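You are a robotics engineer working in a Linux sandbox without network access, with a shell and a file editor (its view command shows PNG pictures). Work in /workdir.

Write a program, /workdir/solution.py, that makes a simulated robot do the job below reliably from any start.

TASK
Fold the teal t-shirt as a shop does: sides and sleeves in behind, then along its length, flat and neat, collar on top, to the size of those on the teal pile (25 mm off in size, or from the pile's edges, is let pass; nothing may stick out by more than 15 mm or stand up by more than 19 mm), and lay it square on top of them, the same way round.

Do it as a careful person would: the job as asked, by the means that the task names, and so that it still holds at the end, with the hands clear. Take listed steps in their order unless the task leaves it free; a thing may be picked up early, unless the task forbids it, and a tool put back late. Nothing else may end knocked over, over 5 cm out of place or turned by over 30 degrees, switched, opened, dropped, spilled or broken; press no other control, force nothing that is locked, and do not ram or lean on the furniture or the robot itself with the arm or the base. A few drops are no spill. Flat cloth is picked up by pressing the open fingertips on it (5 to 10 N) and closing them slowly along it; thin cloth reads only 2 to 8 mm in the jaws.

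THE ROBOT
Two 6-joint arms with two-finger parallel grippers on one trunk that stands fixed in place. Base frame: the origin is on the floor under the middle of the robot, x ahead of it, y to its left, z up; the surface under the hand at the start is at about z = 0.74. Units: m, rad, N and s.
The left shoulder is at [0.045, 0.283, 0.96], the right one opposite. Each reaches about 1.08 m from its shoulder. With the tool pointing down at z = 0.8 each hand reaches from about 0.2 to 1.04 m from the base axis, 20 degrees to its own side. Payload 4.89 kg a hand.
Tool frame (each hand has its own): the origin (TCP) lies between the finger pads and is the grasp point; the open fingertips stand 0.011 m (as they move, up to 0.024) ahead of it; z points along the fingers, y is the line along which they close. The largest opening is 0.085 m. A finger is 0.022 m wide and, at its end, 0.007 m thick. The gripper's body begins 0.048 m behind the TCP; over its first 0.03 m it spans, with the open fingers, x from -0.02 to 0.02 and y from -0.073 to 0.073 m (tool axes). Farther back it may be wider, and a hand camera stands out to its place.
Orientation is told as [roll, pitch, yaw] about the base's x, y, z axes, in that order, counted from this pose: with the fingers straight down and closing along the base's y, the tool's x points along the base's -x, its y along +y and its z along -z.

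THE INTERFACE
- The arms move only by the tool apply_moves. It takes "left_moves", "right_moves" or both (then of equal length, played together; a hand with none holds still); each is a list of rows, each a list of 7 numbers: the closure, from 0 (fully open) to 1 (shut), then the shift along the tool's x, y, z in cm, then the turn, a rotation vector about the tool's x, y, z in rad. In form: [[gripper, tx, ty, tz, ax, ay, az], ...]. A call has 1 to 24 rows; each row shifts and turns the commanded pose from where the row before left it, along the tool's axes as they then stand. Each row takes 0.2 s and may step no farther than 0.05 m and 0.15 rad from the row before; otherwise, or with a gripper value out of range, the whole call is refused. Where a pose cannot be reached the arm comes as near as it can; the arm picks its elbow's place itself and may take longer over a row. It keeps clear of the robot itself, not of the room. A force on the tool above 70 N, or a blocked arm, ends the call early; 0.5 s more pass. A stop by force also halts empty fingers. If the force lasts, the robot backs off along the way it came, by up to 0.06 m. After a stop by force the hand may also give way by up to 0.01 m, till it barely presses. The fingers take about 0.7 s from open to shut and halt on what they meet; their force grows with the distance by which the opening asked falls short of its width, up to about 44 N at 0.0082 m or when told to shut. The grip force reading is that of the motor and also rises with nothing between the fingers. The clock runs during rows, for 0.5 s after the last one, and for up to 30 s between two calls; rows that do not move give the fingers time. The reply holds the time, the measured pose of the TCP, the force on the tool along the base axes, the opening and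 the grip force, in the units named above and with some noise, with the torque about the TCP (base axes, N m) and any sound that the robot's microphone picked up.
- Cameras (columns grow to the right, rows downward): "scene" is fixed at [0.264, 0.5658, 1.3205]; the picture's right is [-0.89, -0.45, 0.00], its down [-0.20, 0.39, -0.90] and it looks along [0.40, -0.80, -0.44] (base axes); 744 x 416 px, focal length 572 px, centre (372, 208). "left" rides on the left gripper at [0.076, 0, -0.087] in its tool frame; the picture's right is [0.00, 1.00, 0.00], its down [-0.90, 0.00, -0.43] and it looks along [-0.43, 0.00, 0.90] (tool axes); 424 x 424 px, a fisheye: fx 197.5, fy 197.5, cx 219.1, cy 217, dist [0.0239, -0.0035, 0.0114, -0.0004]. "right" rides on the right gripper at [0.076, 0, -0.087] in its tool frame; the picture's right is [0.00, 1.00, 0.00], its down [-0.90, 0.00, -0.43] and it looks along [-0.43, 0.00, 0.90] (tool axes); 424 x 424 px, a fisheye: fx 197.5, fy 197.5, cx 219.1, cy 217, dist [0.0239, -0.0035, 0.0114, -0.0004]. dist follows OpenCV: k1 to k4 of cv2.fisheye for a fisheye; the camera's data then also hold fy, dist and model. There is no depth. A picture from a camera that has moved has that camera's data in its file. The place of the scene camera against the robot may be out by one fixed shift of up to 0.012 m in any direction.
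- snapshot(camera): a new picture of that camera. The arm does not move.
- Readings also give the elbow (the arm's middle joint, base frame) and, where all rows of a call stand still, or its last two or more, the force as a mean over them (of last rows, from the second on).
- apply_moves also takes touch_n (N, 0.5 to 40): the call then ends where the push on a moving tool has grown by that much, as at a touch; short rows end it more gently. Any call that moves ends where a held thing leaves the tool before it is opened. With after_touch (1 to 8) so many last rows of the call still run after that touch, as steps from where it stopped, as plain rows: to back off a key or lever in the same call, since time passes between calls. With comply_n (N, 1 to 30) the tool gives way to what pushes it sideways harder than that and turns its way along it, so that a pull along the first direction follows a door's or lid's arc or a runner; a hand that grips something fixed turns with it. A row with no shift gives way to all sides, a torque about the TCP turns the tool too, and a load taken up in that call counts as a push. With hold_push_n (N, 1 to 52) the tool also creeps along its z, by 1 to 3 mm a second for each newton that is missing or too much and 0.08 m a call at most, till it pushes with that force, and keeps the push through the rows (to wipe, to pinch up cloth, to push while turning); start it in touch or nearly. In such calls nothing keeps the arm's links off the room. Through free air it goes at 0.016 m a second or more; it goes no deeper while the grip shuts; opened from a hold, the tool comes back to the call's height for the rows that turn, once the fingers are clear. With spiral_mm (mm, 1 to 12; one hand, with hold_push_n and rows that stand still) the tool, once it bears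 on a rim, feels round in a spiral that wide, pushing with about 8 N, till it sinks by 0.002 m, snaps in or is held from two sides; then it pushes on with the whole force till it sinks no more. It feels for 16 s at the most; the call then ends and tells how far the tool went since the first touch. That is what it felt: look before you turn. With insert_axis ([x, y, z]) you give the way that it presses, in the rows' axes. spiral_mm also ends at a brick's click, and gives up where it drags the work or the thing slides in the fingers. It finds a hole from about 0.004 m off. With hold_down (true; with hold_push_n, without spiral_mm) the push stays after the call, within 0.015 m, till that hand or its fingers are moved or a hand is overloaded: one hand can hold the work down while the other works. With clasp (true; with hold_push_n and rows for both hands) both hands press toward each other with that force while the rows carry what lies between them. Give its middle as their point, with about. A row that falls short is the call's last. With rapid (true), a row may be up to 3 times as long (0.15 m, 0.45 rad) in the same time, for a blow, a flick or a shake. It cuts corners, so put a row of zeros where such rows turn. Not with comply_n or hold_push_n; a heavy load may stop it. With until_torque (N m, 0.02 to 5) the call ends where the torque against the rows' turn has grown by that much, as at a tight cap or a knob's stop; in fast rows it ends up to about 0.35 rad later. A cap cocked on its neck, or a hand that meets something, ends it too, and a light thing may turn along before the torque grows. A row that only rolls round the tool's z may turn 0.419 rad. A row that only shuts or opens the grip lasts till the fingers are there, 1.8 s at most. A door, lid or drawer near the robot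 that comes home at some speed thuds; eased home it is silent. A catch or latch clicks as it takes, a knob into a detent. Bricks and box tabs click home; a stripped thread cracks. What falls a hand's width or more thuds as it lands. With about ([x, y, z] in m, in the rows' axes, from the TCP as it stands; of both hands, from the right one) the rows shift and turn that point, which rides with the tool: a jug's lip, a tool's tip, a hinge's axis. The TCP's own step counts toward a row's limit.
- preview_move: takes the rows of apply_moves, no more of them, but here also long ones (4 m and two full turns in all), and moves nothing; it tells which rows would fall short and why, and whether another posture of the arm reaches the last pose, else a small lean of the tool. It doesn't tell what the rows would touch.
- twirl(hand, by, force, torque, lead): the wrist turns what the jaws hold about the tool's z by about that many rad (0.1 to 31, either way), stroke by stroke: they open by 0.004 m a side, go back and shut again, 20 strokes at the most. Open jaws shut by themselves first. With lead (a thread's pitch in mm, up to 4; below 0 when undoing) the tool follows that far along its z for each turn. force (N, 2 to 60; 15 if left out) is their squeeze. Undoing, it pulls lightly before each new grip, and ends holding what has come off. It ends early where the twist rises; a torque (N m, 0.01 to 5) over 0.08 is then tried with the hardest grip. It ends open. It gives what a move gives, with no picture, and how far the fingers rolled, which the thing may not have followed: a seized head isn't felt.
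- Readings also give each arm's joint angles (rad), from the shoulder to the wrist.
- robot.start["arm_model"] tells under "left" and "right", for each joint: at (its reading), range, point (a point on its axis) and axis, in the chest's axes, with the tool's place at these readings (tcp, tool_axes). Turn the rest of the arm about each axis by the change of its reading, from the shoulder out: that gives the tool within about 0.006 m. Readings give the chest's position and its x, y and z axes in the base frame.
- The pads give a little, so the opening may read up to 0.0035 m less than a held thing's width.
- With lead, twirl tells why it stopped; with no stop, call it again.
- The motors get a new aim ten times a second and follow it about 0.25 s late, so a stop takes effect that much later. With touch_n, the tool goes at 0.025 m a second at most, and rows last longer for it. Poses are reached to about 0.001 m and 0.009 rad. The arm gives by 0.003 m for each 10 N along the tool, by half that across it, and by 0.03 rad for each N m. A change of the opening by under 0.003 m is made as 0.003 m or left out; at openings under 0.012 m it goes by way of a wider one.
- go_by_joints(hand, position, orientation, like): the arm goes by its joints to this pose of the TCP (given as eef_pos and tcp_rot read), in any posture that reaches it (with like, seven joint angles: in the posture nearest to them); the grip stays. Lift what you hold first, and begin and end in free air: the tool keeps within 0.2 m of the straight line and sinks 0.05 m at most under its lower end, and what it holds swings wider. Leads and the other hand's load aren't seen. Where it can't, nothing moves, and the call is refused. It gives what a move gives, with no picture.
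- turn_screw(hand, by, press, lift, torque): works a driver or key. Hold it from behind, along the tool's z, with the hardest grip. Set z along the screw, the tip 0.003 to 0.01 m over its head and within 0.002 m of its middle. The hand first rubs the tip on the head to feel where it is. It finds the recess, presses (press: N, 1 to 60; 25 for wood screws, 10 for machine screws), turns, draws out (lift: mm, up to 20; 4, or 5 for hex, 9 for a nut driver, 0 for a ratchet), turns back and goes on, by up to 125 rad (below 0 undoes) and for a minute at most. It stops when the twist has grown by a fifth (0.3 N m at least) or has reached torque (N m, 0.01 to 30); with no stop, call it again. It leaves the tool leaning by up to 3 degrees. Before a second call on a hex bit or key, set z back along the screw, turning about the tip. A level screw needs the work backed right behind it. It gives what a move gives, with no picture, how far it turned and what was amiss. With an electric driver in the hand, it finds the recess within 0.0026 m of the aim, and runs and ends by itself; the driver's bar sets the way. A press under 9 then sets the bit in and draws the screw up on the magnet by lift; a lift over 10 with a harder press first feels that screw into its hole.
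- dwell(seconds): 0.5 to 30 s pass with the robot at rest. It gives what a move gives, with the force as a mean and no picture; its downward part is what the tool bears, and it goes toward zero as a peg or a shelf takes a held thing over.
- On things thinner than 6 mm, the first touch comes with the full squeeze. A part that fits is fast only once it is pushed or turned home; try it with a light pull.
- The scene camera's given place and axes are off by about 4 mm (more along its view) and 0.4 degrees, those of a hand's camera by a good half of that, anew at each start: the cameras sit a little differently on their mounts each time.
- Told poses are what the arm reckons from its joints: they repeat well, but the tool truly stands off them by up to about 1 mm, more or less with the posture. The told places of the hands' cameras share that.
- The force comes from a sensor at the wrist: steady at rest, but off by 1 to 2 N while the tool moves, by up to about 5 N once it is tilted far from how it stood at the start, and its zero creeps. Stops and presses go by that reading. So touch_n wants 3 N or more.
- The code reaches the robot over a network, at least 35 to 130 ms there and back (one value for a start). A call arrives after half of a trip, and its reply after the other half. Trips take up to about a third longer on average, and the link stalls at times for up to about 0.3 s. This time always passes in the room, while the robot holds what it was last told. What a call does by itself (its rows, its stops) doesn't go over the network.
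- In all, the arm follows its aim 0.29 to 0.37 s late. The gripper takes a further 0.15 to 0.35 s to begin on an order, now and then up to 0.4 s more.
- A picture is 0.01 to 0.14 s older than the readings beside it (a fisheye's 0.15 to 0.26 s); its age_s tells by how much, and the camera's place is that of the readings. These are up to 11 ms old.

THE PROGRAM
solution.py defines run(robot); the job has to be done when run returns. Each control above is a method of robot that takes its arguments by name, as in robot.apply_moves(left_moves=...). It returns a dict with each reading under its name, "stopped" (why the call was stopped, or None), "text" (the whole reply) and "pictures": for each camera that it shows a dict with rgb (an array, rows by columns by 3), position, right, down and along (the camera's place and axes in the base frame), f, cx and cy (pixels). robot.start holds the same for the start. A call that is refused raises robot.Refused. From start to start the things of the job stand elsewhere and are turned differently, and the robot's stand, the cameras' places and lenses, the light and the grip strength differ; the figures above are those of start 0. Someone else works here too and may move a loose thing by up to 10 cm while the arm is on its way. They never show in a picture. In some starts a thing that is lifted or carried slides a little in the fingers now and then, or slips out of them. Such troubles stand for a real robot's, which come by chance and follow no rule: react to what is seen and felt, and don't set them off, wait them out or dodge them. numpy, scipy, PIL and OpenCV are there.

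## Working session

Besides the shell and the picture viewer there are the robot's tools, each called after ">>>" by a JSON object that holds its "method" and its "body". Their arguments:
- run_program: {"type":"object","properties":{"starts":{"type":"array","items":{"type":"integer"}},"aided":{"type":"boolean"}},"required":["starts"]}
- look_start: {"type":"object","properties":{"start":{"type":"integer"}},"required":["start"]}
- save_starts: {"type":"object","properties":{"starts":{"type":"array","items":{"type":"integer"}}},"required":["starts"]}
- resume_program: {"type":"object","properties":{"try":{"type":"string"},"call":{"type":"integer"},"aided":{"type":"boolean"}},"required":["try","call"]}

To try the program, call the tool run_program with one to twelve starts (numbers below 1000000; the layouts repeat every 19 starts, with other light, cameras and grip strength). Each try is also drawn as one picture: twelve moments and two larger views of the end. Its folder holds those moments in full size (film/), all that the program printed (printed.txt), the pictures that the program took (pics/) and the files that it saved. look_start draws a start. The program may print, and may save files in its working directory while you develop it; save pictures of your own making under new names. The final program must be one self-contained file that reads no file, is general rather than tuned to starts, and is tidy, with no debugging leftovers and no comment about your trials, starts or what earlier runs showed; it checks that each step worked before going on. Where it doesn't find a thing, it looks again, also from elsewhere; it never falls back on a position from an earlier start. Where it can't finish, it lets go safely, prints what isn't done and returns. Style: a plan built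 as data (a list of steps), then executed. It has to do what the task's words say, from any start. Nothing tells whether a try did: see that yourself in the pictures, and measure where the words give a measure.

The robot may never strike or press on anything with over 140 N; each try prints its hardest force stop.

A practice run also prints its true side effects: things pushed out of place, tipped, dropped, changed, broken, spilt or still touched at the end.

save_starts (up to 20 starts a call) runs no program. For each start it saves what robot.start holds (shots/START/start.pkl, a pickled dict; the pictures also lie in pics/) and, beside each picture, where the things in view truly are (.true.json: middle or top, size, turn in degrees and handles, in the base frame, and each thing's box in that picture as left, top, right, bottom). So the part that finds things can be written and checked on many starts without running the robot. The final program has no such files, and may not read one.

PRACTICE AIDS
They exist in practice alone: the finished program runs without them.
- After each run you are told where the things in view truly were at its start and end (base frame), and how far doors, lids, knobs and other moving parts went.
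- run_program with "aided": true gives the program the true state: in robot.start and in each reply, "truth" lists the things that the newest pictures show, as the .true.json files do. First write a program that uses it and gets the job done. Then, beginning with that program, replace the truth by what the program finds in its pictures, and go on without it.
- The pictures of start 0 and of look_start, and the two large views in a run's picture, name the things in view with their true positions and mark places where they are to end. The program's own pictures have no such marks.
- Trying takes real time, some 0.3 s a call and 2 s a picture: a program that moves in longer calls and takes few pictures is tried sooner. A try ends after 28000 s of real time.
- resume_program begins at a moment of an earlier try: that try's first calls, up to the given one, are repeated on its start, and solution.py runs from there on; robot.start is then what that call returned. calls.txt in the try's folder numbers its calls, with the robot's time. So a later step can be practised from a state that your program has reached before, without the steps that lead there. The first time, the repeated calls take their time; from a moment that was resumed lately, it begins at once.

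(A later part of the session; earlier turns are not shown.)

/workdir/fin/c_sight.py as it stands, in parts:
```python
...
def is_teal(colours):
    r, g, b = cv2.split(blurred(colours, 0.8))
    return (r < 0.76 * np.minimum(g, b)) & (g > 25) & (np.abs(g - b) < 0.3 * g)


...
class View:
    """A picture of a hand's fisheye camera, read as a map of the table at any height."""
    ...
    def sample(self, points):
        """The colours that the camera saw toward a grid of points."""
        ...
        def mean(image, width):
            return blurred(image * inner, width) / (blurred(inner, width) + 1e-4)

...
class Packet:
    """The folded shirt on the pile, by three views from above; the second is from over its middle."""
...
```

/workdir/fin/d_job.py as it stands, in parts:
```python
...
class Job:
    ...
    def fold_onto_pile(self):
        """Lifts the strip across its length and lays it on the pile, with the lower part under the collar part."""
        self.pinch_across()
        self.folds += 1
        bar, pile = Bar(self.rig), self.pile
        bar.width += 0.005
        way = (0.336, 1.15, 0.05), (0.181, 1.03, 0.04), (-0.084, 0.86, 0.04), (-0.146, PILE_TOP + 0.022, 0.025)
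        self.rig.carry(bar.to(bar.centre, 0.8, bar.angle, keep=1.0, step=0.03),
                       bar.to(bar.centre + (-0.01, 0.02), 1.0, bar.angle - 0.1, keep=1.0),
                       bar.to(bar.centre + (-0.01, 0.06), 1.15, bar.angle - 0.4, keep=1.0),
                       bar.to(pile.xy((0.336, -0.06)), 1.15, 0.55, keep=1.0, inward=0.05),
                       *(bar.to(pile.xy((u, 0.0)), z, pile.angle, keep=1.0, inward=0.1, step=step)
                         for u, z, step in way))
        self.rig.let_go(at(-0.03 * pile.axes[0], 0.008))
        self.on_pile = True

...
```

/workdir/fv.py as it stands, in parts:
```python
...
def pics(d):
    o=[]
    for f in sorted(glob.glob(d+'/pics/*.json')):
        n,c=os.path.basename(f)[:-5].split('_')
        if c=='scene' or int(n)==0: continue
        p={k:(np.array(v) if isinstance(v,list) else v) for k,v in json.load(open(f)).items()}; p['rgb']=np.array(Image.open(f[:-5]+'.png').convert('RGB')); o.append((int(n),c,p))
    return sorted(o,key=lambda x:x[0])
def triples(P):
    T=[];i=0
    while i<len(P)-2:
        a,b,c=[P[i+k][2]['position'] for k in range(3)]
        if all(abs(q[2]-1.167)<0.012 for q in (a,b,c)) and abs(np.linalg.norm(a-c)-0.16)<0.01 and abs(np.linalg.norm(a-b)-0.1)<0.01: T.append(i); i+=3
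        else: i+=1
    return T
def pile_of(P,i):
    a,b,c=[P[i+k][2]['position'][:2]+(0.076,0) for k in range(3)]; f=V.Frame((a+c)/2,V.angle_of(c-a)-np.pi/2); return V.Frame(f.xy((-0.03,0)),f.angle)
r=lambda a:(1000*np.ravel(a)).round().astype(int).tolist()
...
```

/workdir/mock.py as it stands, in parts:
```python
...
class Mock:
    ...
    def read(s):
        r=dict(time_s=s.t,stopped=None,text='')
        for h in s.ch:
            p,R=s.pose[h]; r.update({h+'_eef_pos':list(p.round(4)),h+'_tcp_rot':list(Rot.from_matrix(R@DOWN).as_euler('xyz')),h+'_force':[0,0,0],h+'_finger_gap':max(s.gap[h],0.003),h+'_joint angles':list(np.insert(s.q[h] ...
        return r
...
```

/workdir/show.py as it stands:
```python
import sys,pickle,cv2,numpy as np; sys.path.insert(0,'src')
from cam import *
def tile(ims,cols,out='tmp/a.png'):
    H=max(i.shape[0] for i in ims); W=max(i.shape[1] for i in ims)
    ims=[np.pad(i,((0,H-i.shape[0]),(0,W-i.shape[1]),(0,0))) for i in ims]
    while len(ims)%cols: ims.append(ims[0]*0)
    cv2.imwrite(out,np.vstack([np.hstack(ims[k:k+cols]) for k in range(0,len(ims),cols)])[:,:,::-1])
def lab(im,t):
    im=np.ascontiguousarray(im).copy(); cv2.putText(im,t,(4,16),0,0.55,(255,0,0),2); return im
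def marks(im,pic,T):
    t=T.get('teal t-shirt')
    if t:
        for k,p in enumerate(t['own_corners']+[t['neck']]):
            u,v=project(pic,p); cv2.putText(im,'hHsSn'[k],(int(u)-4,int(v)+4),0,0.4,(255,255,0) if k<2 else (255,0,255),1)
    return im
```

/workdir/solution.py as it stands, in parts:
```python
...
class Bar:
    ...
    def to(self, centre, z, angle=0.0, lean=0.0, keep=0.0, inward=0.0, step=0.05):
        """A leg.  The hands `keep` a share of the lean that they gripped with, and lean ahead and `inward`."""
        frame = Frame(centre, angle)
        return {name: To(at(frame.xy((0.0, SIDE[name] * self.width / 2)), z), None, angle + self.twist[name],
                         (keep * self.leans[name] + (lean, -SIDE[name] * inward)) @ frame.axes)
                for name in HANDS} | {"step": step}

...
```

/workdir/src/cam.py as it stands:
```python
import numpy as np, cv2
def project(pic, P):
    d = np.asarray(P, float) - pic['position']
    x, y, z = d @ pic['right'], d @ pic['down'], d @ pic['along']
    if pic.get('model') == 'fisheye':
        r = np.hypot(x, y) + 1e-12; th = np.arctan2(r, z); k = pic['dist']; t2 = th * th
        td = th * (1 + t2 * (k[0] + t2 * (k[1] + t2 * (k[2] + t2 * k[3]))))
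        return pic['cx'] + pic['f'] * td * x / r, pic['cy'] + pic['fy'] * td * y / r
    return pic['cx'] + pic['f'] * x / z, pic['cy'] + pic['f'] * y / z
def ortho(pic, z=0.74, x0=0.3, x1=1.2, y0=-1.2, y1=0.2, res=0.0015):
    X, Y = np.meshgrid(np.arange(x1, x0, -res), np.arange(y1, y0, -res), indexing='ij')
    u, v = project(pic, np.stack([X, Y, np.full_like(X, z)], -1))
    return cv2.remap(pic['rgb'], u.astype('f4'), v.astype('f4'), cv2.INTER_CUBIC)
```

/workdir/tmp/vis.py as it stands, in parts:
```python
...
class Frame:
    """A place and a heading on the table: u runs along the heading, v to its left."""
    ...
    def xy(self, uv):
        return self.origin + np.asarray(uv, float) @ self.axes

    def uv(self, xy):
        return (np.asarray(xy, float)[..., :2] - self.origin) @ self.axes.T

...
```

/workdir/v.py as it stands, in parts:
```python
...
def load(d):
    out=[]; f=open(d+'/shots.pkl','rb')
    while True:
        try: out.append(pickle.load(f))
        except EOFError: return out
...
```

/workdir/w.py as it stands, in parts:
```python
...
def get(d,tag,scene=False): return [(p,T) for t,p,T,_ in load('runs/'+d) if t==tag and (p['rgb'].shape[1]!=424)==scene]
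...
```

View /workdir/tmp/v36.png

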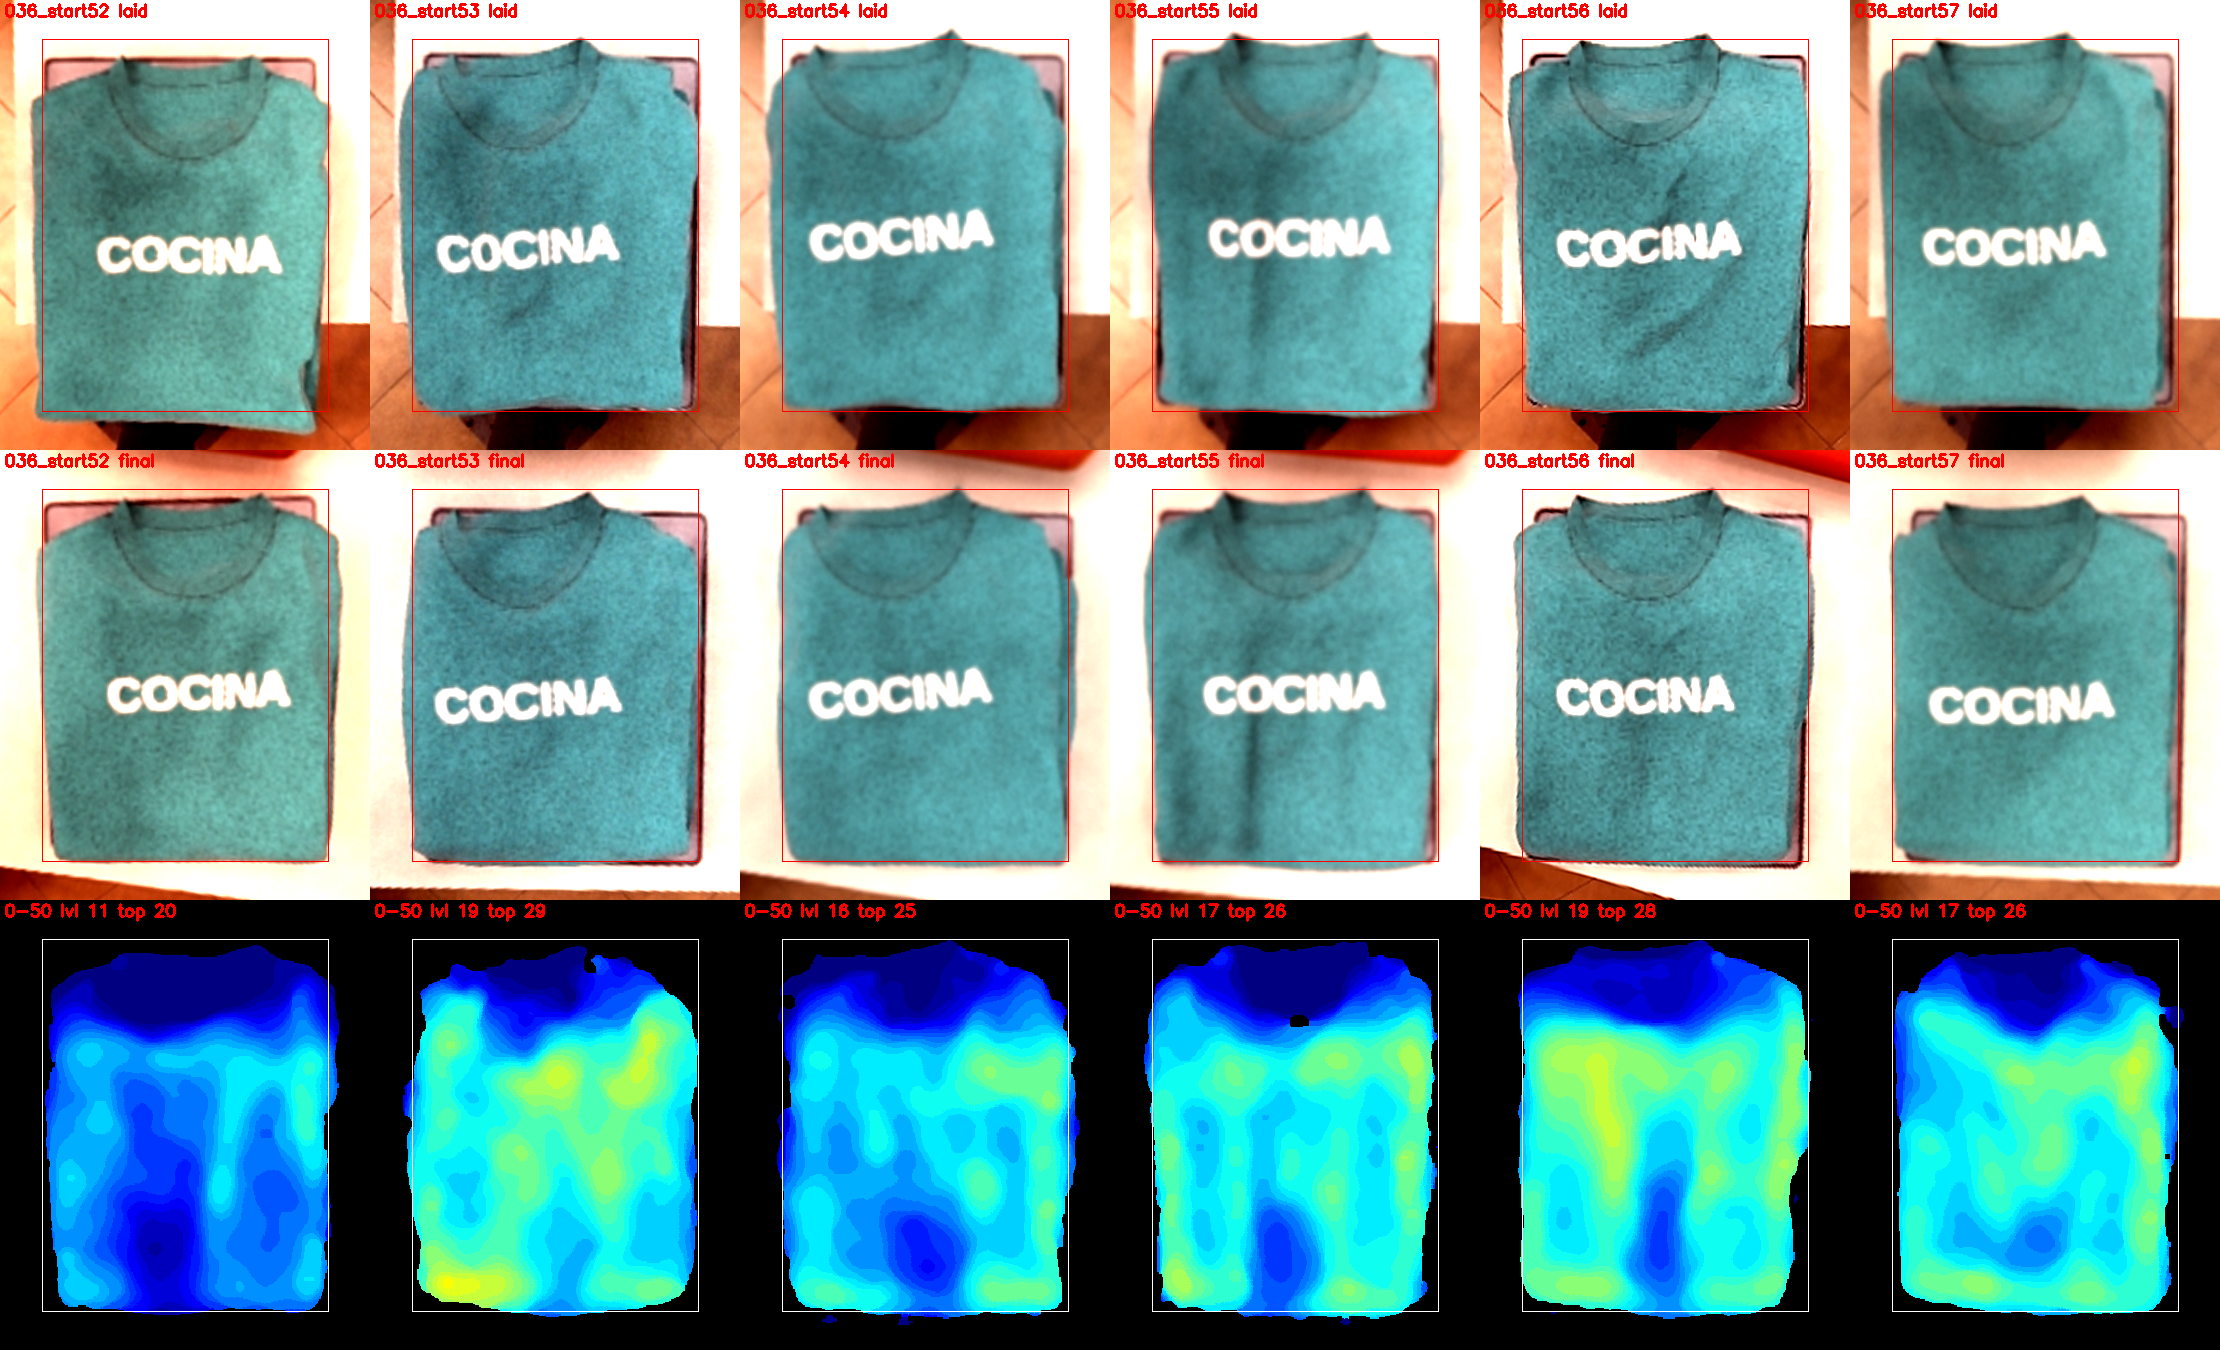

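View /workdir/tmp/s53.png

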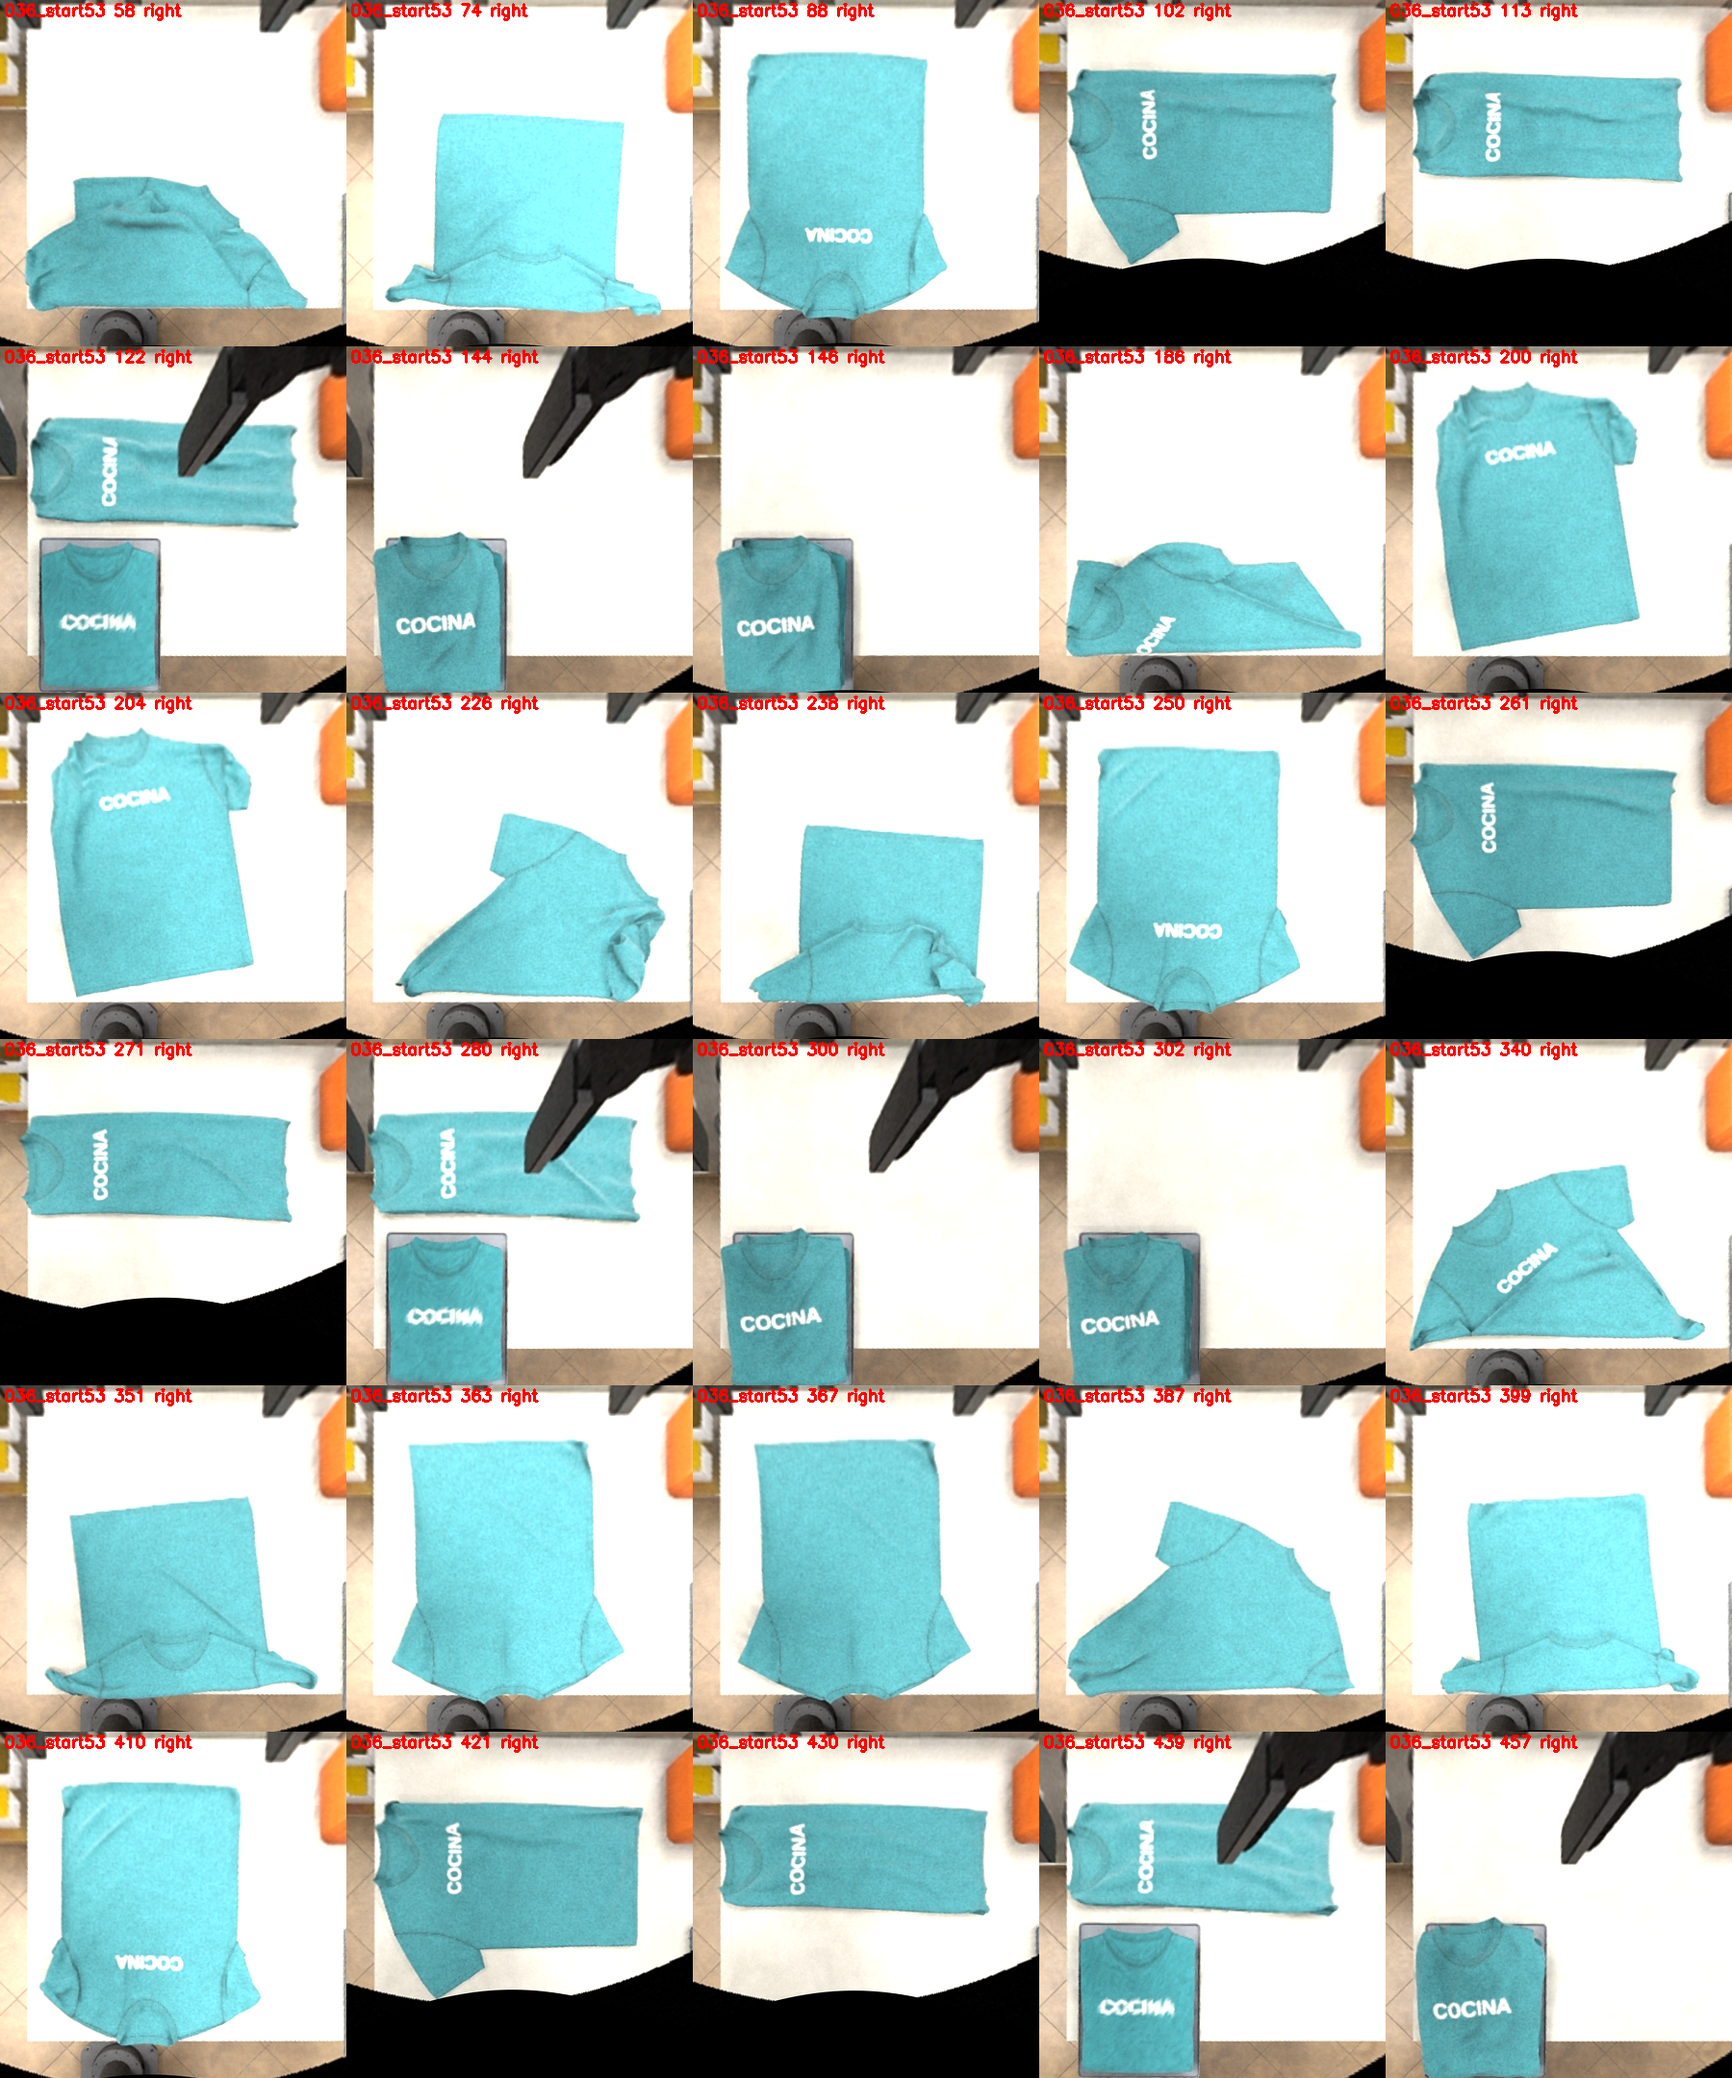

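```bash
cd /workdir && cat > t17.py <<'E'
from fv import *
rows=[]; ims=[]
for d in sorted(sum((glob.glob(f'runs/{x}_start*') for x in sys.argv[1].split(',')),[])):
    P=pics(d)
    for i in triples(P):
        pile=pile_of(P,i)
        if pile.origin[1]<-0.4: continue
        views=[V.View(P[i+k][2]) for k in range(3)]; k=V.Packet(views,pile)
        up=k.uv[k.heights>max(0.004,k.level-0.018)]; o=[]
        for u in (-0.15,-0.05,0.05,0.10):
            a=k.outer[np.abs(k.outer[:,0]-u)<0.012,1]; b=up[np.abs(up[:,0]-u)<0.012,1]
            o+= [a.max()-0.143,-a.min()-0.143,(b.max()+b.min())/2]
        o+=[-k.outer[:,0].min()-0.186,k.outer[:,0].max()-0.186]
        rows.append(o); print(d[5:],P[i][0],*['%4d'%x+(' |' if j%3==2 else '') for j,x in enumerate(r(o))])
R=np.array(rows); print('mean           ',*['%4d'%x+(' |' if j%3==2 else '') for j,x in enumerate(r(R.mean(0)))]); print('sd             ',*['%4d'%x+(' |' if j%3==2 else '') for j,x in enumerate(r(R.std(0)))])
E
echo "per u (-.15,-.05,.05,.10): left beyond, right beyond, centre of raised part | fold beyond, collar beyond"; python3 t17.py 032,035,036
```

```text
per u (-.15,-.05,.05,.10): left beyond, right beyond, centre of raised part | fold beyond, collar beyond
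032_start40 132    2  -10    3 |    0   -6   -2 |    1    1    0 |   -1    1    0 |    7   -1
032_start41 125    0  -16    7 |   -1  -11    7 |    3   -3    4 |    3   -4    5 |   -7    3
032_start42 126   -5  -13    3 |   -5   -5    0 |   -1    1   -3 |   -3    3   -9 |    0   -2
032_start43 121    5  -16    7 |    3   -7    5 |    9   -9    7 |   10   -6   11 |   -1   -1
032_start44 196   -6   -7    2 |   -3   -5    3 |    4    0    4 |    5    5    0 |    5    7
032_start45 133   -1   -9    1 |    7   -9   12 |    8   -6    7 |   12  -10   14 |    7   -3
035_start46 134   -6  -12    1 |   -3   -7    1 |    7   -5    4 |   11   -5    8 |   -2    8
035_start47 133   -2  -18    3 |    9  -15   16 |   10   -8   10 |   11  -11    9 |   -2    6
035_start48 134    6  -14    6 |    9   -7    7 |   16   -2    7 |   15   -1    7 |    0    2
035_start49 134   -1  -15   12 |    1   -7    4 |    6    2    1 |    4    0    3 |    7   -1
035_start50 194   -1  -17    8 |    4  -12    8 |   13   -7   11 |   15   -7    9 |    6   -6
035_start51 155   -3  -17   10 |    0   -6   -2 |    4    0    3 |    6    0   -6 |   -4   -2
036_start52 140    0  -14    6 |    5   -9    4 |    2   -4    6 |    5   -4    3 |   16  -22
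036_start53 135    1  -15    3 |    8  -14   15 |   13  -11   13 |   18  -10   17 |    4   -4
036_start53 292   -4  -14    1 |    4  -14   11 |   10  -12    9 |   19  -11   14 |    3   -7
036_start53 450   -1  -15    5 |    8   -8    9 |   10   -1    8 |   11   -1    9 |    1   -1
036_start54 142   -2  -10    3 |    8   -8    6 |   10   -6   10 |   13   -5   10 |    3    5
036_start55 140   -9  -12   -4 |   -9   -5    0 |    0    2   -2 |    0    0    2 |    5    3
036_start56 140   -5  -11    1 |    0   -6    6 |    4    0    2 |   12    0    4 |    3    3
036_start57 134   -3  -15    6 |    5  -17   12 |    9  -13   13 |    9  -13   15 |   -3    1
mean              -2  -14    4 |    3   -9    6 |    7   -4    6 |    9   -4    6 |    2   -1
sd                 4    3    4 |    5    4    5 |    5    5    5 |    6    5    7 |    5    6
```

```bash
cd /workdir && python3 - <<'E'
from fv import *
ims=[]
for d in ('runs/036_start52','runs/036_start55'):
    P=pics(d); T=triples(P); pile=pile_of(P,T[0])
    before=[x for x in P if x[0]<P[T[0]][0] and x[1]=='right'][-1]
    for name,p,f,z in (('bare pile',before[2],pile,0.779),('laid',P[T[0]+1][2],pile,0.79),('final',P[T[-1]+1][2],pile_of(P,T[-1]),0.79),('final, tray level',P[T[-1]+1][2],pile_of(P,T[-1]),0.75)):
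        res=0.001; uv=np.stack(np.mgrid[0.24:-0.24:-res,0.2:-0.2:-res],-1); xy=f.xy(uv)
        o=np.clip(V.View(p).sample(np.dstack([xy,np.full(xy.shape[:2],z)]))*1.25,0,255).astype('u1')
        cv2.rectangle(o,(200-143,240-186),(200+143,240+186),(255,0,0),1); cv2.rectangle(o,(200-157,240-201),(200+157,240+201),(0,0,255),1)
        ims.append(lab(o,d[9:]+' '+name))
tile(ims,4)
E
cp tmp/a.png tmp/c52.png
```

```text
(no output)
```

View /workdir/tmp/c52.png

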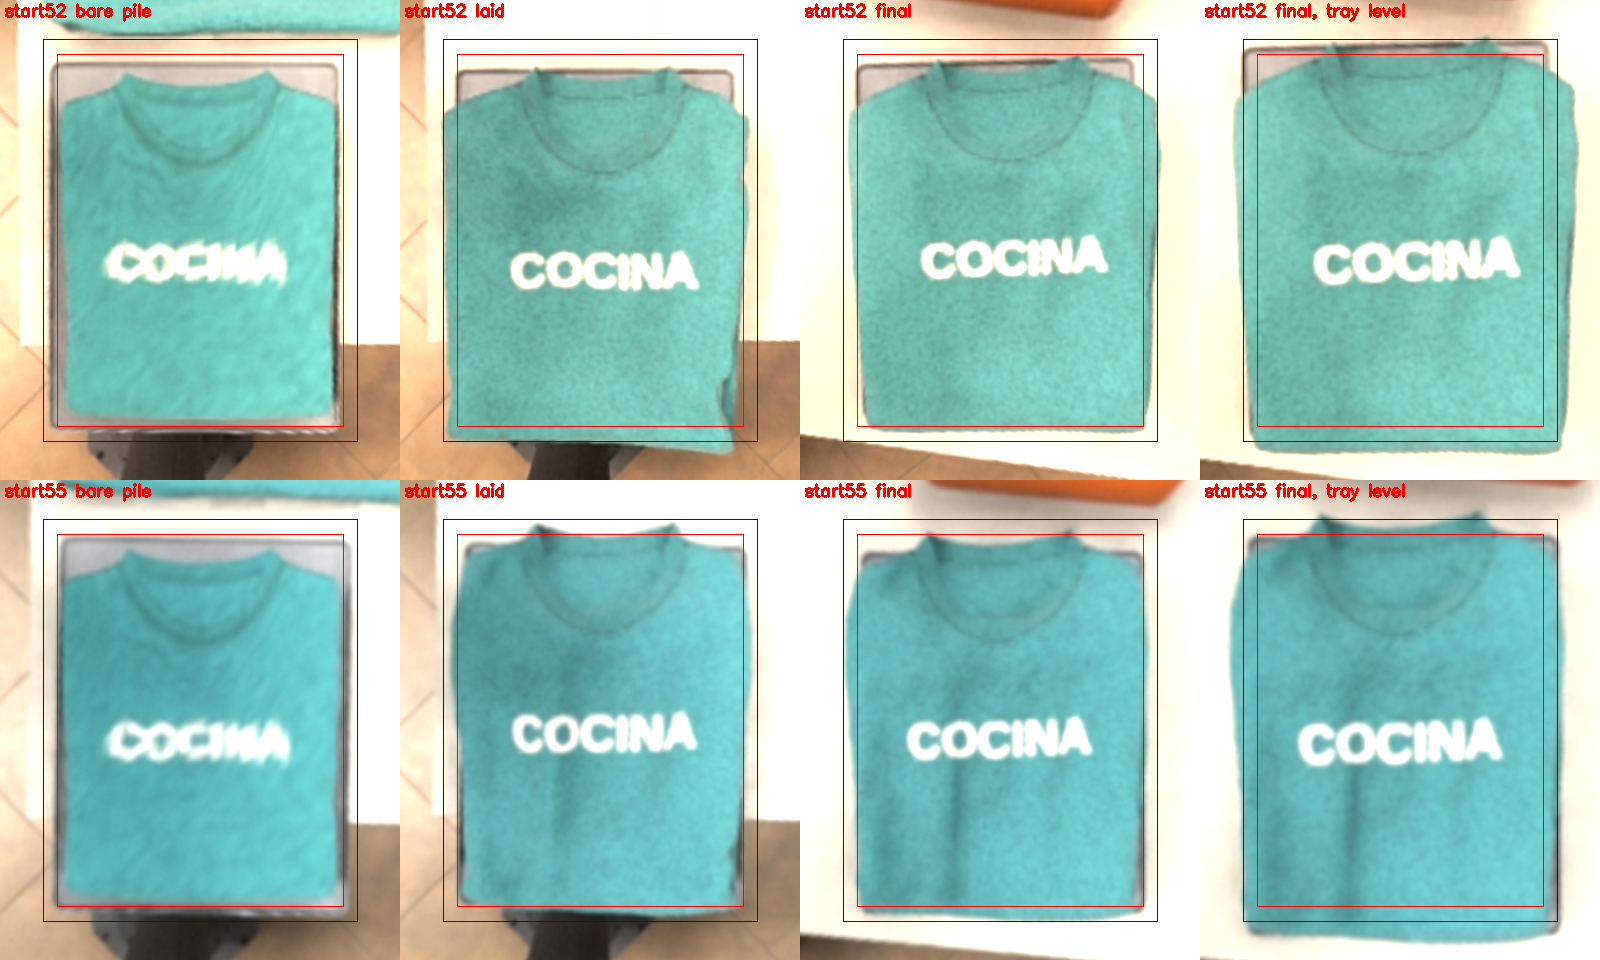

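```bash
cd /workdir && ls shots | tr '\n' ' '; python3 - <<'E'
import json,glob
for s in (0,1,14,17):
    for f in sorted(glob.glob(f'shots/{s}/pics/*.true.json'))[:3]:
        T=json.load(open(f)); T=T if isinstance(T,list) else T.get('things',T)
        for t in T:
            if 'folded' in t['name'] or 'tray' in t['name']: print(s,f.split('/')[-1][:9],{k:v for k,v in t.items() if k not in('box',)})
E
cat t13.py | head -30
```

```text
0 1 10 11 12 13 14 15 16 17 18 2 3 4 5 6 7 8 9 import sys,glob; sys.path.insert(0,'tmp'); from w import *; import vis as V; import fv
rows=[]
for d in sorted(glob.glob(f'runs/{sys.argv[1]}_start*')):
    A=load(d); P=[(i,'r',{k:(np.array(v) if isinstance(v,list) else v) for k,v in x[1].items()}) for i,x in enumerate(A)]; o=d[9:]; row=[]
    T=fv.triples(P)
    for i in T[1:]:
        pile=fv.pile_of(P,i); views=[V.View(P[i+k][2]) for k in range(3)]; k=V.Packet(views,pile); S=A[i+1][2]['teal t-shirt']
        o+=' | %s %d/%d T%d'%(A[i][0][-7:],*fv.r([k.level,k.level+k.rise,S['top_z']-V.PILE_TOP]))
        row.append(fv.draw(views,pile,k,d[9:]))
    print(o); rows.append([row[-1][0],row[0][1],row[1][1],row[-1][1]])
    print('   setbacks:',[l[:90] for l in open(d+'/log.txt') if 'SETBACK' in l])
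tile([cv2.resize(x[j],None,fx=0.8,fy=0.8) for j in range(4) for x in rows],len(rows))
```

```bash
cd /workdir && python3 - <<'E'
import sys; sys.path.insert(0,'tmp')
from w import *; import vis as V, numpy as np, glob
from show import tile,lab
import cv2
ims=[]
for d in sorted(glob.glob('runs/033_start*'))[:4]:
    A=load(d)
    a=[x for x in A if x[0]=='fetch_tray'][-1]; T=a[2]; f=T.get('folded teal t-shirt'); tr=T.get('uniform tray')
    print(d,{k:f[k] for k in f if k not in('box','name')},{k:tr[k] for k in tr if k in('centre','size','yaw','top_z')})
    p={k:(np.array(v) if isinstance(v,list) else v) for k,v in a[1].items()}
    F=V.Frame(f['centre'],np.radians(f['yaw']+90)); res=0.001; uv=np.stack(np.mgrid[0.24:-0.24:-res,0.2:-0.2:-res],-1); xy=F.xy(uv)
    o=np.clip(V.View(p).sample(np.dstack([xy,np.full(xy.shape[:2],0.779)]))*1.25,0,255).astype('u1'); m=V.is_teal(o.astype('f4')); m[:30]=0
    q=uv[m]; print('   visible u',np.percentile(q[:,0],(0.1,99.95)).round(3),'v',np.percentile(q[:,1],(0.2,99.8)).round(3), 'seen', (lambda g:(F.uv(g.origin).round(3),round(g.angle-F.angle,3)))(V.View(p).pile(F,0.783)))
E
```

```text
runs/033_start10 {'centre': [0.512, -0.057, 0.773], 'size': [0.286, 0.372, 0.02], 'yaw': -90.0, 'tilt': 0, 'foot_top_z': [0.764, 0.783]} {'centre': [0.508, -0.06, 0.745], 'size': [0.315, 0.402, 0.01], 'yaw': -90.0}
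   visible u [-0.178  0.172] v [-0.141  0.138] seen (array([ 0.003, -0.003]), 0.01)
runs/033_start11 {'centre': [0.505, -0.057, 0.773], 'size': [0.286, 0.372, 0.02], 'yaw': -90.0, 'tilt': 0, 'foot_top_z': [0.764, 0.783]} {'centre': [0.5, -0.06, 0.745], 'size': [0.315, 0.402, 0.01], 'yaw': -91.0}
   visible u [-0.181  0.167] v [-0.138  0.139] seen (array([-0.001, -0.001]), 0.01)
runs/033_start12 {'centre': [0.495, -0.062, 0.773], 'size': [0.286, 0.372, 0.02], 'yaw': -90.0, 'tilt': 0, 'foot_top_z': [0.764, 0.783]} {'centre': [0.49, -0.061, 0.745], 'size': [0.315, 0.402, 0.01], 'yaw': -90.0}
   visible u [-0.18  0.17] v [-0.142  0.137] seen (array([ 0.001, -0.003]), -0.01)
runs/033_start13 {'centre': [0.49, -0.064, 0.773], 'size': [0.286, 0.372, 0.02], 'yaw': -91.0, 'tilt': 0, 'foot_top_z': [0.764, 0.783]} {'centre': [0.488, -0.059, 0.745], 'size': [0.315, 0.402, 0.01], 'yaw': -90.0}
   visible u [-0.179  0.169] v [-0.14   0.135] seen (array([ 0.001, -0.004]), 0.007)
```

```bash
cd /workdir && python3 - <<'E'
def sub(f, a, b):
    s = open(f).read(); assert s.count(a) == 1, (f, a[:60], s.count(a)); open(f, 'w').write(s.replace(a, b))
D = 'fin/d_job.py'
sub(D, '''        """Lifts the strip across its length and lays it on the pile, with the lower part under the collar part."""
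''', '''        """Lifts the strip across its length and lays it on the pile, with the lower part under the collar part.

        The left hand grips farther in from its edge, so the hands pass a little to the right of the pile's middle.
        """
''')
sub(D, 'bar.to(pile.xy((u, 0.0)), z, pile.angle, keep=1.0, inward=0.1, step=step)', 'bar.to(pile.xy((u, -0.005)), z, pile.angle, keep=1.0, inward=0.1, step=step)')
E
./mk x0 && python3 dry.py 7 2>&1 | tail -2; ./mk && cp solution.py tmp/sol_037.py && diff tmp/sol_036.py solution.py; awk 'length>120' solution.py | wc -l; grep -n -i "open(\|pickle\|truth\|debug\|trial\|TODO" solution.py
```

```text
fold_onto_pile t 170.4  [] 0 near 0.188 (3, ((0.34), (0.04), (1.12)), ((0.34), (-0.15), (1.12)))
end 320.1000000000004
970c970,973
<         """Lifts the strip across its length and lays it on the pile, with the lower part under the collar part."""
---
>         """Lifts the strip across its length and lays it on the pile, with the lower part under the collar part.
> 
>         The left hand grips farther in from its edge, so the hands pass a little to the right of the pile's middle.
>         """
980c983
<                        *(bar.to(pile.xy((u, 0.0)), z, pile.angle, keep=1.0, inward=0.1, step=step)
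---
>                        *(bar.to(pile.xy((u, -0.005)), z, pile.angle, keep=1.0, inward=0.1, step=step)
0
```

>>> {"method": "run_program", "body": {"starts": [58,59,60,61,62,63,64,65,66,67]}}

```text
start 58: the program ran to its end; ended at 363 s after 170 calls; force stops 1, the hardest at 70 N; side effects: none; picture: runs/037_start58/film.png
truly, at the start (base frame, m): teal t-shirt middle [0.601, -0.038, 0.788], its own corners (two of the hem, then the upper outer ends) [[0.621, -0.131, 0.748], [0.581, -0.03, 0.745], [0.74, -0.102, 0.756], [0.55, -0.114, 0.745]], the middle of its top edge [0.62, 0.076, 0.748], 12% lying open; laundry basket middle [0.623, -0.028, 0.782], turned -83.0 degrees
truly, at the end (base frame, m): teal t-shirt middle [0.635, -0.724, 0.794], its own corners (two of the hem, then the upper outer ends) [[0.745, -0.671, 0.797], [0.766, -0.784, 0.787], [0.748, -0.728, 0.787], [0.733, -0.731, 0.799]], the middle of its top edge [0.825, -0.726, 0.785], 30% lying open
truly, parts that move: label roll turns from 0 (shut) to 360 (open) degrees: 0 at the start, 0 to 0 on the way, 0 at the end

start 59: the program ran to its end; ended at 374 s after 172 calls; force stops 0; side effects: none; picture: runs/037_start59/film.png
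truly, at the start (base frame, m): teal t-shirt middle [0.535, -0.02, 0.788], its own corners (two of the hem, then the upper outer ends) [[0.543, -0.114, 0.748], [0.516, -0.009, 0.746], [0.665, -0.101, 0.756], [0.475, -0.089, 0.745]], the middle of its top edge [0.568, 0.091, 0.748], 12% lying open; laundry basket middle [0.558, -0.012, 0.782], turned -90.0 degrees
truly, at the end (base frame, m): teal t-shirt middle [0.623, -0.766, 0.794], its own corners (two of the hem, then the upper outer ends) [[0.762, -0.682, 0.788], [0.757, -0.803, 0.788], [0.717, -0.759, 0.794], [0.709, -0.767, 0.803]], the middle of its top edge [0.808, -0.75, 0.785], 30% lying open
truly, parts that move: label roll turns from 0 (shut) to 360 (open) degrees: 0 at the start, 0 to 0 on the way, 0 at the end

start 60: the program ran to its end; ended at 391 s after 176 calls; force stops 0; side effects: none; picture: runs/037_start60/film.png
truly, at the start (base frame, m): teal t-shirt middle [0.602, -0.025, 0.788], its own corners (two of the hem, then the upper outer ends) [[0.597, -0.119, 0.748], [0.585, -0.012, 0.746], [0.719, -0.124, 0.756], [0.533, -0.085, 0.745]], the middle of its top edge [0.652, 0.08, 0.748], 12% lying open; laundry basket middle [0.626, -0.02, 0.782], turned -99.0 degrees
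truly, at the end (base frame, m): teal t-shirt middle [0.629, -0.799, 0.794], its own corners (two of the hem, then the upper outer ends) [[0.773, -0.731, 0.789], [0.756, -0.822, 0.785], [0.726, -0.803, 0.788], [0.701, -0.778, 0.804]], the middle of its top edge [0.809, -0.749, 0.785], 29% lying open
truly, parts that move: label roll turns from 0 (shut) to 360 (open) degrees: 0 at the start, 0 to 0 on the way, 0 at the end

start 61: the program ran to its end; ended at 379 s after 166 calls; force stops 0; side effects: none; picture: runs/037_start61/film.png
truly, at the start (base frame, m): teal t-shirt middle [0.558, -0.039, 0.788], its own corners (two of the hem, then the upper outer ends) [[0.57, -0.133, 0.748], [0.539, -0.029, 0.746], [0.691, -0.114, 0.756], [0.501, -0.111, 0.745]], the middle of its top edge [0.587, 0.073, 0.748], 12% lying open; laundry basket middle [0.58, -0.03, 0.782], turned -88.0 degrees
truly, at the end (base frame, m): teal t-shirt middle [0.621, -0.774, 0.793], its own corners (two of the hem, then the upper outer ends) [[0.736, -0.678, 0.787], [0.778, -0.83, 0.79], [0.722, -0.758, 0.79], [0.7, -0.74, 0.796]], the middle of its top edge [0.802, -0.722, 0.785], 31% lying open
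truly, parts that move: label roll turns from 0 (shut) to 360 (open) degrees: 0 at the start, 0 to 0 on the way, 0 at the end

start 62: the program ran to its end; ended at 367 s after 172 calls; force stops 0; side effects: none; picture: runs/037_start62/film.png
truly, at the start (base frame, m): teal t-shirt middle [0.595, -0.037, 0.788], its own corners (two of the hem, then the upper outer ends) [[0.606, -0.131, 0.748], [0.576, -0.027, 0.746], [0.727, -0.114, 0.756], [0.537, -0.108, 0.745]], the middle of its top edge [0.625, 0.075, 0.748], 12% lying open; laundry basket middle [0.617, -0.028, 0.782], turned -89.0 degrees
truly, at the end (base frame, m): teal t-shirt middle [0.62, -0.719, 0.795], its own corners (two of the hem, then the upper outer ends) [[0.756, -0.671, 0.787], [0.744, -0.774, 0.79], [0.709, -0.73, 0.792], [0.713, -0.7, 0.802]], the middle of its top edge [0.807, -0.706, 0.785], 29% lying open
truly, parts that move: label roll turns from 0 (shut) to 360 (open) degrees: 0 at the start, 0 to 0 on the way, 0 at the end

start 63: the program ran to its end; ended at 375 s after 166 calls; force stops 0; side effects: none; picture: runs/037_start63/film.png
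truly, at the start (base frame, m): teal t-shirt middle [0.599, -0.021, 0.788], its own corners (two of the hem, then the upper outer ends) [[0.615, -0.115, 0.748], [0.579, -0.012, 0.746], [0.736, -0.09, 0.756], [0.545, -0.096, 0.745]], the middle of its top edge [0.622, 0.092, 0.748], 12% lying open; laundry basket middle [0.621, -0.011, 0.782], turned -85.0 degrees
truly, at the end (base frame, m): teal t-shirt middle [0.634, -0.832, 0.794], its own corners (two of the hem, then the upper outer ends) [[0.768, -0.776, 0.785], [0.754, -0.88, 0.786], [0.733, -0.849, 0.785], [0.721, -0.816, 0.791]], the middle of its top edge [0.828, -0.811, 0.785], 30% lying open
truly, parts that move: label roll turns from 0 (shut) to 360 (open) degrees: 0 at the start, 0 to 0 on the way, 0 at the end

start 64: the program ran to its end; ended at 832 s after 365 calls; force stops 0; side effects: none; picture: runs/037_start64/film.png
truly, at the start (base frame, m): teal t-shirt middle [0.545, -0.04, 0.788], its own corners (two of the hem, then the upper outer ends) [[0.558, -0.133, 0.748], [0.525, -0.03, 0.746], [0.679, -0.112, 0.756], [0.489, -0.112, 0.745]], the middle of its top edge [0.571, 0.073, 0.748], 12% lying open; laundry basket middle [0.567, -0.03, 0.782], turned -87.0 degrees
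truly, at the end (base frame, m): teal t-shirt middle [0.613, -0.821, 0.794], its own corners (two of the hem, then the upper outer ends) [[0.747, -0.754, 0.785], [0.754, -0.88, 0.788], [0.719, -0.827, 0.797], [0.702, -0.787, 0.799]], the middle of its top edge [0.801, -0.773, 0.785], 30% lying open
truly, parts that move: label roll turns from 0 (shut) to 360 (open) degrees: 0 at the start, 0 to 0 on the way, 0 at the end
Could not make sure that nothing stands up: a part stands up.
Could not make sure that it lies flat and face up: the shirt does not lie face up.

start 65: the program ran to its end; ended at 374 s after 166 calls; force stops 0; side effects: none; picture: runs/037_start65/film.png
truly, at the start (base frame, m): teal t-shirt middle [0.585, -0.038, 0.788], its own corners (two of the hem, then the upper outer ends) [[0.6, -0.131, 0.748], [0.565, -0.028, 0.746], [0.721, -0.108, 0.756], [0.53, -0.111, 0.745]], the middle of its top edge [0.61, 0.075, 0.748], 12% lying open; laundry basket middle [0.607, -0.028, 0.782], turned -86.0 degrees
truly, at the end (base frame, m): teal t-shirt middle [0.621, -0.804, 0.794], its own corners (two of the hem, then the upper outer ends) [[0.746, -0.713, 0.788], [0.752, -0.836, 0.789], [0.714, -0.778, 0.791], [0.718, -0.825, 0.798]], the middle of its top edge [0.81, -0.756, 0.785], 29% lying open
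truly, parts that move: label roll turns from 0 (shut) to 360 (open) degrees: 0 at the start, 0 to 0 on the way, 0 at the end

start 66: the program ran to its end; ended at 366 s after 166 calls; force stops 0; side effects: none; picture: runs/037_start66/film.png
truly, at the start (base frame, m): teal t-shirt middle [0.546, -0.011, 0.788], its own corners (two of the hem, then the upper outer ends) [[0.55, -0.106, 0.748], [0.528, 0.0, 0.746], [0.673, -0.097, 0.756], [0.483, -0.078, 0.745]], the middle of its top edge [0.584, 0.098, 0.748], 12% lying open; laundry basket middle [0.569, -0.004, 0.782], turned -93.0 degrees
truly, at the end (base frame, m): teal t-shirt middle [0.615, -0.845, 0.794], its own corners (two of the hem, then the upper outer ends) [[0.738, -0.776, 0.788], [0.746, -0.923, 0.787], [0.712, -0.826, 0.789], [0.719, -0.844, 0.793]], the middle of its top edge [0.812, -0.855, 0.785], 31% lying open
truly, parts that move: label roll turns from 0 (shut) to 360 (open) degrees: 0 at the start, 0 to 0 on the way, 0 at the end

start 67: the program ran to its end; ended at 367 s after 171 calls; force stops 0; side effects: none; picture: runs/037_start67/film.png
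truly, at the start (base frame, m): teal t-shirt middle [0.58, -0.017, 0.788], its own corners (two of the hem, then the upper outer ends) [[0.588, -0.111, 0.748], [0.561, -0.006, 0.746], [0.71, -0.097, 0.756], [0.52, -0.086, 0.745]], the middle of its top edge [0.613, 0.094, 0.748], 12% lying open; laundry basket middle [0.603, -0.009, 0.782], turned -90.0 degrees
truly, at the end (base frame, m): teal t-shirt middle [0.63, -0.821, 0.793], its own corners (two of the hem, then the upper outer ends) [[0.774, -0.727, 0.788], [0.751, -0.89, 0.788], [0.724, -0.821, 0.788], [0.717, -0.797, 0.793]], the middle of its top edge [0.815, -0.817, 0.785], 31% lying open
truly, parts that move: label roll turns from 0 (shut) to 360 (open) degrees: 0 at the start, 0 to 0 on the way, 0 at the end
```

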